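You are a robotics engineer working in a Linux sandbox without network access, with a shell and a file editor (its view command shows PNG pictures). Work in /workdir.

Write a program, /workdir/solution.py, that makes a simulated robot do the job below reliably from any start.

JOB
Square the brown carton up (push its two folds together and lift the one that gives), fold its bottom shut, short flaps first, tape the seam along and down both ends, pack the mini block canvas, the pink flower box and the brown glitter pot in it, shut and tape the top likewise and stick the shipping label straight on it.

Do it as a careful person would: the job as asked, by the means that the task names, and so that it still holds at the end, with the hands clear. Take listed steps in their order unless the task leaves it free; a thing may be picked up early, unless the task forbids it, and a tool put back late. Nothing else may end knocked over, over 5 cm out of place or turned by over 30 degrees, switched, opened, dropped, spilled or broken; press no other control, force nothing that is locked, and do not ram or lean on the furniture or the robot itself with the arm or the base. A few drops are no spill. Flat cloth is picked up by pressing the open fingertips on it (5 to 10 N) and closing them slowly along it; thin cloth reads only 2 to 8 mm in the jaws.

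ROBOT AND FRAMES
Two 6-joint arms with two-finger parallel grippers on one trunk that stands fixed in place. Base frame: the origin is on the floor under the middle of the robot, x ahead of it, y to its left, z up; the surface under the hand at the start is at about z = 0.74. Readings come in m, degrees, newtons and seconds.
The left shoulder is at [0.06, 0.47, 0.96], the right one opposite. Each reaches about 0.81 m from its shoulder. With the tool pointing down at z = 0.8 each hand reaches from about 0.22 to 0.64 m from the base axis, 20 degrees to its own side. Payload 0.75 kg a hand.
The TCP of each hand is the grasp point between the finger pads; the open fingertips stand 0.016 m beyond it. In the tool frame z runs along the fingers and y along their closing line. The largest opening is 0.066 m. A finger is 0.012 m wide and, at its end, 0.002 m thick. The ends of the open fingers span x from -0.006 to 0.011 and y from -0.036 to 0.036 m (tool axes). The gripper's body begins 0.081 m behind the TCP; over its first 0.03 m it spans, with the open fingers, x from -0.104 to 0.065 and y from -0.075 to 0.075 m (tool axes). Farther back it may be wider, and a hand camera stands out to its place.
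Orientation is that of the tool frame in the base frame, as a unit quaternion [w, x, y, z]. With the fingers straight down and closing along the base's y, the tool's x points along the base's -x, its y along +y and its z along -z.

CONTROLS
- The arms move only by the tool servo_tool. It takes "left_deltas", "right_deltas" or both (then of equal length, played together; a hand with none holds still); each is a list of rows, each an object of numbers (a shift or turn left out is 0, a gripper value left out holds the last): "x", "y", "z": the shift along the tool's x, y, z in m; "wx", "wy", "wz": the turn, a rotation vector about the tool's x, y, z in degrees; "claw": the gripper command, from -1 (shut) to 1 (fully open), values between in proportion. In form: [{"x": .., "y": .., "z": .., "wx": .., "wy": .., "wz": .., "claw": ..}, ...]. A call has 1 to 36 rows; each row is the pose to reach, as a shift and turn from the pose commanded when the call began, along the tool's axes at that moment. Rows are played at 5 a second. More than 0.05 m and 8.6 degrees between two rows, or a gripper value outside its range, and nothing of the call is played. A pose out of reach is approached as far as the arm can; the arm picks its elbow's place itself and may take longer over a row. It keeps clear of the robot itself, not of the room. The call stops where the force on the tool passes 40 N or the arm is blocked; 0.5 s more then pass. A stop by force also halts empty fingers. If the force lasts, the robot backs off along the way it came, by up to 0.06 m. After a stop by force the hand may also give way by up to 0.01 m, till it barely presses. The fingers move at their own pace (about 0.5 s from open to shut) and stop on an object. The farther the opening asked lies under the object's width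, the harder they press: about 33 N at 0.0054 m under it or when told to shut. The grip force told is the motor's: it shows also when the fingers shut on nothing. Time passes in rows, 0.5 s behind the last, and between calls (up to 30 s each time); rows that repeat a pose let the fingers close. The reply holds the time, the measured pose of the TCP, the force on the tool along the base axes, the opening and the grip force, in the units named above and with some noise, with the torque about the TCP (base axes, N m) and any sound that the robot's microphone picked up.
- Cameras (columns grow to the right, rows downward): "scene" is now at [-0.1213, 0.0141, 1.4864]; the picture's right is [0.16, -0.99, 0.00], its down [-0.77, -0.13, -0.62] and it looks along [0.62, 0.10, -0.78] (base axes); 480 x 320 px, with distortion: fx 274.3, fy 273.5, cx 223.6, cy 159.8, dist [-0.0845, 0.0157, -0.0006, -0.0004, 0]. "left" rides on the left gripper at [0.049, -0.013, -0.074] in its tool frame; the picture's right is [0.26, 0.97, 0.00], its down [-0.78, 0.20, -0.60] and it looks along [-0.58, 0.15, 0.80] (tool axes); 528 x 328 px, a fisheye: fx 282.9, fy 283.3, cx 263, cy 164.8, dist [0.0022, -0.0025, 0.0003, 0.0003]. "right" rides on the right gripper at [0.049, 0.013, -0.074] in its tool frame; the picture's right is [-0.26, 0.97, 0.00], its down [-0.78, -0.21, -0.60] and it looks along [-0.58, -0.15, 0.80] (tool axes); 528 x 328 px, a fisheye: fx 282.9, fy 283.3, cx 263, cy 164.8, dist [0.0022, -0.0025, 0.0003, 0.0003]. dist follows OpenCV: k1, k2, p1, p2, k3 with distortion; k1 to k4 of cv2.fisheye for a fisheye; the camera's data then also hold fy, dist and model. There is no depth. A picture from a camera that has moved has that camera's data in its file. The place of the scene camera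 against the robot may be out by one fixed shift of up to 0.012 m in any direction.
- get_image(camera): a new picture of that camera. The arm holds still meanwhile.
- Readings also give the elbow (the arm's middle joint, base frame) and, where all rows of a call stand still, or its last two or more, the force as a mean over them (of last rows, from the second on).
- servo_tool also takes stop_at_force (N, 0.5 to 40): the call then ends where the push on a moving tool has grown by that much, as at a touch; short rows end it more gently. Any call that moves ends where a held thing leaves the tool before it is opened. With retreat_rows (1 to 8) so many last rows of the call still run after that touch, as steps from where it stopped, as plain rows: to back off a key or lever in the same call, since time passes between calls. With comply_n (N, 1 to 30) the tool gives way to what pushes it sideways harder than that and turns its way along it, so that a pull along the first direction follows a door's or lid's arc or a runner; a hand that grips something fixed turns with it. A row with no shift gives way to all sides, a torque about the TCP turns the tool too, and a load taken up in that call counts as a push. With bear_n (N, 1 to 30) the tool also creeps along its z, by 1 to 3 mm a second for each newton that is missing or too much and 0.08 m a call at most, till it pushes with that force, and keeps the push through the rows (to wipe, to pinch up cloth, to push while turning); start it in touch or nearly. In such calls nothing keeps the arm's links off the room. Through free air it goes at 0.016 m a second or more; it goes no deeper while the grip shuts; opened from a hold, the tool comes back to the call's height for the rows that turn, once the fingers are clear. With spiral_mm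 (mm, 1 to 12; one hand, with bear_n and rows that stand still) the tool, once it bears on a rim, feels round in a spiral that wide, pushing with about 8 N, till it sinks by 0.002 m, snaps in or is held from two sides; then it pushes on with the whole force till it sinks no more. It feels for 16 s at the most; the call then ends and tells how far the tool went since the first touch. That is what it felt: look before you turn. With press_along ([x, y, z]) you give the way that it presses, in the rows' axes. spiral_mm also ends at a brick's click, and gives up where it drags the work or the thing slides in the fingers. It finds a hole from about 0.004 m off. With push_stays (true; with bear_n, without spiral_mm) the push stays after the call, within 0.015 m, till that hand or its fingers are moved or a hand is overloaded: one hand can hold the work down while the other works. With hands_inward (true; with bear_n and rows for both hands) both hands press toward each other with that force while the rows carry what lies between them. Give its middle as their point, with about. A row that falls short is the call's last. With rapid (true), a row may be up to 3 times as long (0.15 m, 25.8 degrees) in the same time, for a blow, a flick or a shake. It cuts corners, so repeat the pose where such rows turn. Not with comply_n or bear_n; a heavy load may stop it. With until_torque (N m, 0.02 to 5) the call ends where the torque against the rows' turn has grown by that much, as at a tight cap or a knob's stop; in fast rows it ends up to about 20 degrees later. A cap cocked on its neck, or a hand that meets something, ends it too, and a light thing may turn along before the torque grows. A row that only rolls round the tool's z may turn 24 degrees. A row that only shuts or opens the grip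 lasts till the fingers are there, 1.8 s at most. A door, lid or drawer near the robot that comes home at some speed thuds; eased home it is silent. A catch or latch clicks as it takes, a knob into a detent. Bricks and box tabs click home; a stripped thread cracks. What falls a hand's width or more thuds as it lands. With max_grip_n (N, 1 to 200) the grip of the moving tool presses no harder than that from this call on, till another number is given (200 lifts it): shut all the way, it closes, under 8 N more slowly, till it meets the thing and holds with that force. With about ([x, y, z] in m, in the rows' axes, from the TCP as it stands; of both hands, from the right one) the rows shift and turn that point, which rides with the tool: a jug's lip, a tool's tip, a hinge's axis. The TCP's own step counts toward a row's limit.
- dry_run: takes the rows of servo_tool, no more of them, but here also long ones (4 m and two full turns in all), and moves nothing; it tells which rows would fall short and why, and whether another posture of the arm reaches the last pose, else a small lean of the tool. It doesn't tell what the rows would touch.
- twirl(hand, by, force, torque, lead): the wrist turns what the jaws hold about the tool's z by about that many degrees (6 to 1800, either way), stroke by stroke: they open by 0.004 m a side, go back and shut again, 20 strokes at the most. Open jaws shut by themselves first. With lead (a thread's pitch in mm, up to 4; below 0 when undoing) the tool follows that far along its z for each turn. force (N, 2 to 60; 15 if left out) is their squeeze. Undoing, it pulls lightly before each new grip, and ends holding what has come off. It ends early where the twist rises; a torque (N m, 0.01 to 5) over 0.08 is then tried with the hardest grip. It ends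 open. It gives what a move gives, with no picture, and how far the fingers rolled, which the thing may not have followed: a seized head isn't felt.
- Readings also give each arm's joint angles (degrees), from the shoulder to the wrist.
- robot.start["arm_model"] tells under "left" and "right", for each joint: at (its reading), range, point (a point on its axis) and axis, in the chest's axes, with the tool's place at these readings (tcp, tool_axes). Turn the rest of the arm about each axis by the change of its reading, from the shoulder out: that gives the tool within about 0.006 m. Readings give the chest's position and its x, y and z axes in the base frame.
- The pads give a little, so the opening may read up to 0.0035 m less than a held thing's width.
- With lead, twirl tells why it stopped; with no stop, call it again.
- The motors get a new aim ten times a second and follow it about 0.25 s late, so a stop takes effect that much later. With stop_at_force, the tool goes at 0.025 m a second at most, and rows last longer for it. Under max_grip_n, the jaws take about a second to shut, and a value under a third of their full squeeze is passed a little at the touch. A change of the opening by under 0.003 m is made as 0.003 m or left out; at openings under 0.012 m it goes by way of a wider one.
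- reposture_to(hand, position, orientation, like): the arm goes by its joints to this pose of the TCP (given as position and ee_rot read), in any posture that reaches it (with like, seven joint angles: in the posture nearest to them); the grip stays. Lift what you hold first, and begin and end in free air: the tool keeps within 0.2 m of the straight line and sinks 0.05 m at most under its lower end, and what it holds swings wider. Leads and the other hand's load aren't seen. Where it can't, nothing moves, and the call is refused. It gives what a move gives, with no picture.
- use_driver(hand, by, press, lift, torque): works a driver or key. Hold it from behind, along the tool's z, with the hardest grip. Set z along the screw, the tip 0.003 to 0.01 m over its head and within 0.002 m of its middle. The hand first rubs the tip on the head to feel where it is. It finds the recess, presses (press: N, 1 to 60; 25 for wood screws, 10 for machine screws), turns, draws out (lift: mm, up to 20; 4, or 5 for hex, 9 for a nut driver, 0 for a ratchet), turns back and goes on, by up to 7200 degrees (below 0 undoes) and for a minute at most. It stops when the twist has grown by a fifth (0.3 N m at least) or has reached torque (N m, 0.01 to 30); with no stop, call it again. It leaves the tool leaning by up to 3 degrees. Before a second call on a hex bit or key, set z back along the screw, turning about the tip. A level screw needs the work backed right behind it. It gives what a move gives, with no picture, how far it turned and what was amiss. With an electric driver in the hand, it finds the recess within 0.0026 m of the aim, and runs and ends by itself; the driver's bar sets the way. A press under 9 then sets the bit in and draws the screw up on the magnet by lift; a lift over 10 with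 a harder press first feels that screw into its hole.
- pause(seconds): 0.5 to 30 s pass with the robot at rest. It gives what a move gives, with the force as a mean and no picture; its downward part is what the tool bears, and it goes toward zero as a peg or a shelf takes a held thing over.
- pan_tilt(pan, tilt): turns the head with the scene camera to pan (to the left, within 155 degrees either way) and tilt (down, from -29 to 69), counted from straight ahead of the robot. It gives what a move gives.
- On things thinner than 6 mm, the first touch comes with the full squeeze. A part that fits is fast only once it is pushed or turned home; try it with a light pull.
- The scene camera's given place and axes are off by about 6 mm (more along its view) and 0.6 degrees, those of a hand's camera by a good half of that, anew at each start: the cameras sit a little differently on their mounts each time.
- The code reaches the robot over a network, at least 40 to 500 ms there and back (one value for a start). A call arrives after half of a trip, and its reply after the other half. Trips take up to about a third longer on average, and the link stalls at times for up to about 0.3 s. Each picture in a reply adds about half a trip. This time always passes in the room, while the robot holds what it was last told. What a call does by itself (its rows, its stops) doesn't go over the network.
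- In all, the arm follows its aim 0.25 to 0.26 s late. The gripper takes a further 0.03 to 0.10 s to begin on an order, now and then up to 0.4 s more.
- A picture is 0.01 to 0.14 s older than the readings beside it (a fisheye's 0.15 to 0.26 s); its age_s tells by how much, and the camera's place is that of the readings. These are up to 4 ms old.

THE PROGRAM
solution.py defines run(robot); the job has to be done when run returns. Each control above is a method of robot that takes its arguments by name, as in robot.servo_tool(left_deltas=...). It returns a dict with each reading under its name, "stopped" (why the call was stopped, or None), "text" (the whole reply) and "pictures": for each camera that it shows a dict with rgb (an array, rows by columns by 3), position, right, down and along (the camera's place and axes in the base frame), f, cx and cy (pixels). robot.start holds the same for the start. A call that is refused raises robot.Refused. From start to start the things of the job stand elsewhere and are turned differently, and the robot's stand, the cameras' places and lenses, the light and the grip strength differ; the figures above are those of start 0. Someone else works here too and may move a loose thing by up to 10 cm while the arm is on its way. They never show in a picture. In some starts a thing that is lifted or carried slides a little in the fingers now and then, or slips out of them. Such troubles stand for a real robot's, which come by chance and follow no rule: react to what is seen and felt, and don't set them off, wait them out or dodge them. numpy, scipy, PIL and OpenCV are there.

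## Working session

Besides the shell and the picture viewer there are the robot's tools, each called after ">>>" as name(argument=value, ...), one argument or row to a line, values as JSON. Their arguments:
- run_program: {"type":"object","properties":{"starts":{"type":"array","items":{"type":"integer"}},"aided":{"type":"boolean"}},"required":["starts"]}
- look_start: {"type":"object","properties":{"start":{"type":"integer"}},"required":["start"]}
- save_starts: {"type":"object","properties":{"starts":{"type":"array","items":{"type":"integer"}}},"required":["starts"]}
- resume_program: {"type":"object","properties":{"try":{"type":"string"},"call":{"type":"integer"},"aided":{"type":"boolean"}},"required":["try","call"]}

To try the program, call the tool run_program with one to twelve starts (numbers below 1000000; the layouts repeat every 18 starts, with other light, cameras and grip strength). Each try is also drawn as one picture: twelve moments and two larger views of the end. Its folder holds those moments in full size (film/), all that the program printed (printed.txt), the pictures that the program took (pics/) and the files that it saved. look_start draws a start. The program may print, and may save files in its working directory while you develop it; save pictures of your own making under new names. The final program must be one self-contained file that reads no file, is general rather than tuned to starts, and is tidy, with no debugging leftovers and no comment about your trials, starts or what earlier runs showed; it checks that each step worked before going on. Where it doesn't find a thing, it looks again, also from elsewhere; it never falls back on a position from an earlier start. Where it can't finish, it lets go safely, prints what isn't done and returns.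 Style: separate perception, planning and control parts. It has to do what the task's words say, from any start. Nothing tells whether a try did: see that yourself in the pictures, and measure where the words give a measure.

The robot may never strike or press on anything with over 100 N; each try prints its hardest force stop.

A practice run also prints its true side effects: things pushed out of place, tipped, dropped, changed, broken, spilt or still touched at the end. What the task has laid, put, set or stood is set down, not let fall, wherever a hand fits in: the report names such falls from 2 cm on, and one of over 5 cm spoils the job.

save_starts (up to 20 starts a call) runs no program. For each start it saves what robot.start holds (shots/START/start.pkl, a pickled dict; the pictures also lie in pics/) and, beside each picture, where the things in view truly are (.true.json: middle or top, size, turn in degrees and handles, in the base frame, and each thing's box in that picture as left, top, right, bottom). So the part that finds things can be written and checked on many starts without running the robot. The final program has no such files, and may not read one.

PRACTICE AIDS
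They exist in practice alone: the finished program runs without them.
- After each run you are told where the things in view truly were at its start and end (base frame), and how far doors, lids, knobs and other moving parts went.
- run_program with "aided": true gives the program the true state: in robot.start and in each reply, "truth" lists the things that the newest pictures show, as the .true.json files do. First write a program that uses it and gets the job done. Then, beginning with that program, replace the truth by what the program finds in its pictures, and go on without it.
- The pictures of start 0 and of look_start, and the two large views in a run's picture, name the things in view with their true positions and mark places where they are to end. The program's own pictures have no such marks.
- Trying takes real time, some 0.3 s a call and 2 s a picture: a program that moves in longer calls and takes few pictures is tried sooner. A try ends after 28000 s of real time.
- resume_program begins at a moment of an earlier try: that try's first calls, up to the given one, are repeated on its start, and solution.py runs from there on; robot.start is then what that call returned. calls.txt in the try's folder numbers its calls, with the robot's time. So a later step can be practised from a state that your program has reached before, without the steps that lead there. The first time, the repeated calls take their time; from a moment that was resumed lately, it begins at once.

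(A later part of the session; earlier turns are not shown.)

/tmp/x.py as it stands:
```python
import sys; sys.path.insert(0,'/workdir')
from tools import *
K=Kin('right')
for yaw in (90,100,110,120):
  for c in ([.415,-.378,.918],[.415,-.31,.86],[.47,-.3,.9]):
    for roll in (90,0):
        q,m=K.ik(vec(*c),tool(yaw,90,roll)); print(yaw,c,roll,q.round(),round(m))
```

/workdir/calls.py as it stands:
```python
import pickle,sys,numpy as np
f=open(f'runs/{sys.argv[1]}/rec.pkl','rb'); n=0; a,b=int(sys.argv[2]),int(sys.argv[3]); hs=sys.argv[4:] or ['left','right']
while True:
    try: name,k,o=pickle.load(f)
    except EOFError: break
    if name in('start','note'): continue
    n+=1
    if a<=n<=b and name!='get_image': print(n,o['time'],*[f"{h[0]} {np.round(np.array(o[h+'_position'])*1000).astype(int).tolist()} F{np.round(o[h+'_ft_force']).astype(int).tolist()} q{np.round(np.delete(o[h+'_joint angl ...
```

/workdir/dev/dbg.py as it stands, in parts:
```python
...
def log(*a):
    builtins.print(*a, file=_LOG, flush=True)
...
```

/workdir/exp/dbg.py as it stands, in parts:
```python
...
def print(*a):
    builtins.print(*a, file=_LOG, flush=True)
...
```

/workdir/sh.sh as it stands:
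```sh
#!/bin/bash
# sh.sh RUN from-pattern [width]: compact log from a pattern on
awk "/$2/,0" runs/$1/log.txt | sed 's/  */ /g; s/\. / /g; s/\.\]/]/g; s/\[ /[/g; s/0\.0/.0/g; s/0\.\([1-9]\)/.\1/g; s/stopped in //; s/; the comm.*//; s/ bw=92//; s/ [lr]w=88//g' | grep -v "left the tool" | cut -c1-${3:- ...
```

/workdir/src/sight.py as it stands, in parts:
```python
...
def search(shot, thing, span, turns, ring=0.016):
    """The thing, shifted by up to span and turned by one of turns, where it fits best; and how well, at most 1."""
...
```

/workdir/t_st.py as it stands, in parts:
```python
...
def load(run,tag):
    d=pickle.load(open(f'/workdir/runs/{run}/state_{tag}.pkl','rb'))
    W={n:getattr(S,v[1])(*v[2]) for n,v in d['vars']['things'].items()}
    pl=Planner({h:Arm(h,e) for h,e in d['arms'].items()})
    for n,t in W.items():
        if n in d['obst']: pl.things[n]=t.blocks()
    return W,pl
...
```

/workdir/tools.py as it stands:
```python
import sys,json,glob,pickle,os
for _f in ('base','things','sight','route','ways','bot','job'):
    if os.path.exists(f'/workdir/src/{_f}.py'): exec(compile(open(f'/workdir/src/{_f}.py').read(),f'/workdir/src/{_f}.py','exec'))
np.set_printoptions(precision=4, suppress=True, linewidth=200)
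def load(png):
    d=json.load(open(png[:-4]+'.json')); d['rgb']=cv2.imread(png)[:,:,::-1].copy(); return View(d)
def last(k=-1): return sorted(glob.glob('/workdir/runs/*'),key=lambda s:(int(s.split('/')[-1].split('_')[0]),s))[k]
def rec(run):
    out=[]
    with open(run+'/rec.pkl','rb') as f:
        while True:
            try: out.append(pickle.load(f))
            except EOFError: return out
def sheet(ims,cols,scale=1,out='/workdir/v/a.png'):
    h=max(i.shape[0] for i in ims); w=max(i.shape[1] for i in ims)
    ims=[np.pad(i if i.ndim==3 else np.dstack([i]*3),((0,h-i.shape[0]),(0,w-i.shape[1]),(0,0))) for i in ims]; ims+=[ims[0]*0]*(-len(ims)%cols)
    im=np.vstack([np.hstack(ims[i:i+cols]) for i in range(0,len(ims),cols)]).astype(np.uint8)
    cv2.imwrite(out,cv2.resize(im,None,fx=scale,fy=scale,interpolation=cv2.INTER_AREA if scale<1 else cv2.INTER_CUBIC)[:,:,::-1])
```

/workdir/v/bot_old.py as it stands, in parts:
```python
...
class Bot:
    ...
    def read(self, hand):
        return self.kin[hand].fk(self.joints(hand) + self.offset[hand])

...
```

```bash
cd /workdir; for s in 26 19; do ./sh.sh 112_start$s "== take_label" 100 | head -12; done; ./sh.sh 112_start35 "== pack_canvas" 100 | grep -v "pot\|box" | head -16; python3 calls.py 112_start19 $(grep "== take_label" runs/112_start19/log.txt | sed 's/.*n=//' | awk '{print $1-1, $1+8}') left
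```

```text
== take_label t=1304 n=722
 see n=723 carton [.384 -.202] 112 s.91 err[-8 -4 2] -1 tilt0 btf=90 ftf=90 ltf=96 rtf=96
 see n=724 label [.593 .138] 26 s.84 err[-2 -6 0] -0
 choose 1.0 [-15.0] 0s
 see n=725 label [.593 .138] 26 s.83 err[-2 -6 0] -0
 see n=727 label [.594 .139] 26 s.69 err[-1 -5 0] 0
 !! call 731 STOP row 18 (left hand): the force on the tool passed its limit at 40 N (the readings a
TROUBLE n=731 t=1318 a hand was stopped (row 18 (left hand): the force on the tool passed its limit 
 see n=733 carton [.384 -.202] 112 s.91 err[-9 -4 2] -1 tilt0 btf=90 ftf=90 ltf=96 rtf=96
 recovered n=733
 see n=734 carton [.384 -.202] 112 s.91 err[-9 -4 2] -1 tilt0 btf=90 ftf=90 ltf=96 rtf=96
 see n=735 label [.65 -.002] 42 s.27 err[337 -296 -136] -23 MISS
== take_label t=1161 n=634
 see n=635 carton [.386 -.204] 113 s.87 err[0 1 2] -0 tilt0 btf=90 ftf=90 ltf=95 rtf=96
 see n=636 label [.559 .092] 21 s.86 err[3 -0 0] 0
 choose 1.0 [-22.5] 0s
 see n=637 label [.559 .092] 21 s.86 err[3 -0 0] 0
 see n=639 label [.561 .093] 21 s.75 err[5 1 0] 0
 !! call 643 STOP row 18 (left hand): the force on the tool passed its limit at 40 N (the readings a
TROUBLE n=643 t=1175 a hand was stopped (row 18 (left hand): the force on the tool passed its limit 
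 see n=645 carton [.386 -.204] 113 s.87 err[0 0 2] -0 tilt0 btf=90 ftf=90 ltf=95 rtf=96
 recovered n=645
 see n=646 carton [.386 -.204] 113 s.87 err[0 0 2] -0 tilt0 btf=90 ftf=90 ltf=95 rtf=96
 see n=647 label [.566 -.034] 2 s.59 err[266 -329 -132] -62
== pack_canvas t=603 n=323
 see n=324 carton [.385 -.183] 97 s.90 err[-9 2 2] 0 tilt0 bBf=90 rBf=92
 see n=327 canvas [.442 .186] 75 s.59 err[-6 2 0] 1
 see n=329 canvas* [.442 .186] 74 s.62 err[-6 2 0] 0
 see n=339 canvas [.302 .031] -181 s.64 err[-7 0 0] 0
 choose .87 [180, 12] 0s
 see n=341 canvas* [.302 .03 ] -180 s.49 err[-7 -1 0] 1
 see n=348 canvas [.361 -.026] -180 s.52 err[-6 1 0] -0
 choose -2.49 [180, 12] 0s
TROUBLE n=348 t=653 the hands have no room or no reach for it
 see n=349 carton [.385 -.183] 97 s.90 err[-8 2 2] -0 tilt0 fBf=90 rBf=92
 recovered n=349
 see n=350 carton [.385 -.183] 97 s.89 err[-8 1 2] -0 tilt0 fBf=90 rBf=92
 inside {'teal': 0, 'pink': 1, 'orange': 8}
 see n=354 carton [.385 -.183] 97 s.90 err[-8 2 2] -0 tilt0 bBf=90 rBf=92
 see n=357 canvas [.349 -.037] -270 s.52 err[-18 -10 0] 90
633 1160.2 l [297 303 997] F[6 -4 1] q[38 -23 127 -6 59 14] g66 
634 1161.4 l [297 303 997] F[6 -5 0] q[38 -23 127 -6 59 14] g66 
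638 1165.7 l [447 55 874] F[-4 7 4] q[65 43 93 -98 62 42] g26 
640 1167.3 l [480 69 824] F[-6 8 6] q[60 51 90 -104 60 48] g26 
641 1169.3 l [516 83 824] F[-6 9 6] q[56 51 88 -107 57 48] g26 
642 1170.9 l [516 82 823] F[-7 9 4] q[56 52 87 -107 57 48] g4 
```

```bash
cd /workdir && python3 calls.py 112_start26 728 731 left; python3 calls.py 112_start19 643 644 left; cat > t_lab.py <<'E'
import pickle,glob,re,sys
for d in sorted(glob.glob('runs/1??_start*')):
    if d<'runs/105': continue
    try: T=open(d+'/log.txt').read().split('== take_label')[1]; f=open(d+'/rec.pkl','rb')
    except Exception: continue
    n0=int(re.search(r'n=(\d+)',T)[1]); n=0; g=None
    while True:
        try: name,k,o=pickle.load(f)
        except Exception: break
        if name in('note','start'): continue
        n+=1
        if n>n0 and 'max_grip_n' in k: g=o['left_finger_gap']; break
    sk=re.search(r'choose \S+ \[(.*?)\]',T); e=re.findall(r'label.*err\[\s*(-?\d+)',T.split('==')[0]); fin=re.findall(r'label (\[.*\]) (\d+) s',T)[-1]; c=re.findall(r'carton (\[.*?\]) (\d+) s',T)[-1]
    print(d[5:].replace('_start','/'),'gap',g,'skew',sk and sk[1],'err',e[:3],'turn',int(fin[1])-int(c[1]),end=' | ')
E
python3 t_lab.py; cat > t_x.py <<'E'
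import pickle,cv2,numpy as np
ims=[]
for s in (0,1):
    f=open(f'runs/071_start{s}/rec.pkl','rb')
    while True:
        try: name,k,o=pickle.load(f)
        except Exception: break
        if name=='get_image' and k['camera']=='left': pic=o['pictures']['left']['rgb']
        if name=='note' and 'label' in str(o[:3]): ims.append(np.array(pic))
print(len(ims)); cv2.imwrite('v/a.png',np.hstack(ims[:2])[...,::-1])
E
python3 t_x.py
```

```text
728 1310.0 l [516 109 822] F[-7 9 5] q[56 53 84 -95 64 38] g25 
729 1312.0 l [551 124 821] F[-6 6 4] q[52 54 81 -98 61 37] g25 
730 1313.6 l [551 124 821] F[-3 4 3] q[52 54 81 -98 61 38] g4 
731 1317.7 l [473 105 822] F[-1 -1 -1] q[61 52 86 -88 69 38] g4 stopped in row 18 (lef
643 1174.9 l [435 68 829] F[-2 0 4] q[66 49 92 -95 66 47] g0 stopped in row 18 (lef
644 1178.6 l [297 301 996] F[6 -5 2] q[38 -22 127 -4 58 13] g0 
105/0 gap 0.0 skew None err ['-2', '-1'] turn 0 | 105/2 gap 0.0 skew None err ['2', '2'] turn 0 | 105/3 gap 0.0011 skew None err ['4', '5'] turn 1 | 106/6 gap 0.0002 skew None err ['-4', '-3'] turn -1 | 106/7 gap 0.0 skew None err ['0', '3'] turn 1 | 106/9 gap 0.0001 skew None err ['-1', '-0'] turn 0 | 107/10 gap 0.0 skew None err ['-1', '1'] turn -1 | 107/14 gap 0.0 skew None err ['0', '0'] turn 0 | 107/5 gap 0.0 skew None err ['-1', '1'] turn 0 | 108/12 gap None skew None err ['1', '2', '1'] turn -102 | 108/16 gap 0.0 skew None err ['2', '3'] turn 0 | 108/4 gap 0.0003 skew None err ['-8', '-6'] turn 2 | 109/1 gap 0.0035 skew -22.5 err ['3', '3', '5'] turn -3 | 109/11 gap 0.0016 skew -0.0 err ['2', '2', '3'] turn 0 | 109/15 gap 0.0 skew -0.0 err ['-5', '-5', '-3'] turn 0 | 109/8 gap 0.0014 skew -22.5 err ['-5', '-5', '-3'] turn -3 | 110/13 gap 0.0003 skew -0.0 err ['-0', '-1', '1'] turn 0 | 111/22 gap 0.0002 skew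 -0.0 err ['-6', '-6', '-4'] turn 0 | 111/29 gap 0.0 skew -0.0 err ['1', '1', '3'] turn 2 | 111/8 gap 0.0003 skew -15.0 err ['-5', '-5', '-3'] turn -1 | 112/19 gap 0.0043 skew -22.5 err ['3', '3', '5'] turn -112 | 112/23 gap 0.0 skew -0.0 err ['1', '1', '3'] turn 0 | 112/26 gap 0.0043 skew -15.0 err ['-2', '-2', '-1'] turn -110 | 112/27 gap 0.0018 skew -0.0 err ['-1', '-1', '1'] turn 0 | 112/30 gap 0.0 skew -30.0 err ['-2', '-2', '0'] turn -3 | 2
```

View /workdir/v/a.png

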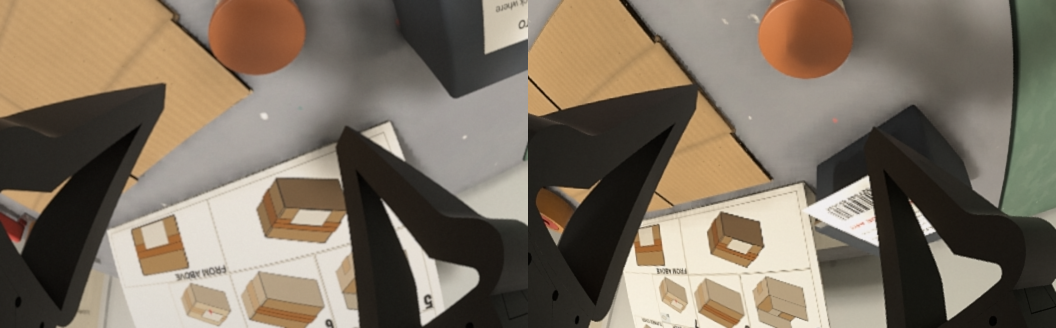

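```bash
cd /workdir && wc -l src/*.py && cat dev/x.py && cat mk.sh
```

```text
   263 src/base.py
   193 src/bot.py
   698 src/job.py
   162 src/route.py
   358 src/sight.py
   271 src/things.py
   491 src/ways.py
  2436 total
TRIES=3
def run(robot):
    j=start(robot); j.do(*ALL)
#!/bin/bash
# mk.sh [dev files] : src/*.py (+ dev files) -> solution.py
cd /workdir; : > solution.py; first=1
for f in src/base.py src/things.py src/sight.py src/route.py src/ways.py src/bot.py src/job.py "$@"; do
  [ -f $f ] || continue; [ $first = 1 ] || printf '\n\n' >> solution.py; first=0; cat $f >> solution.py; done; python3 -m py_compile solution.py
```

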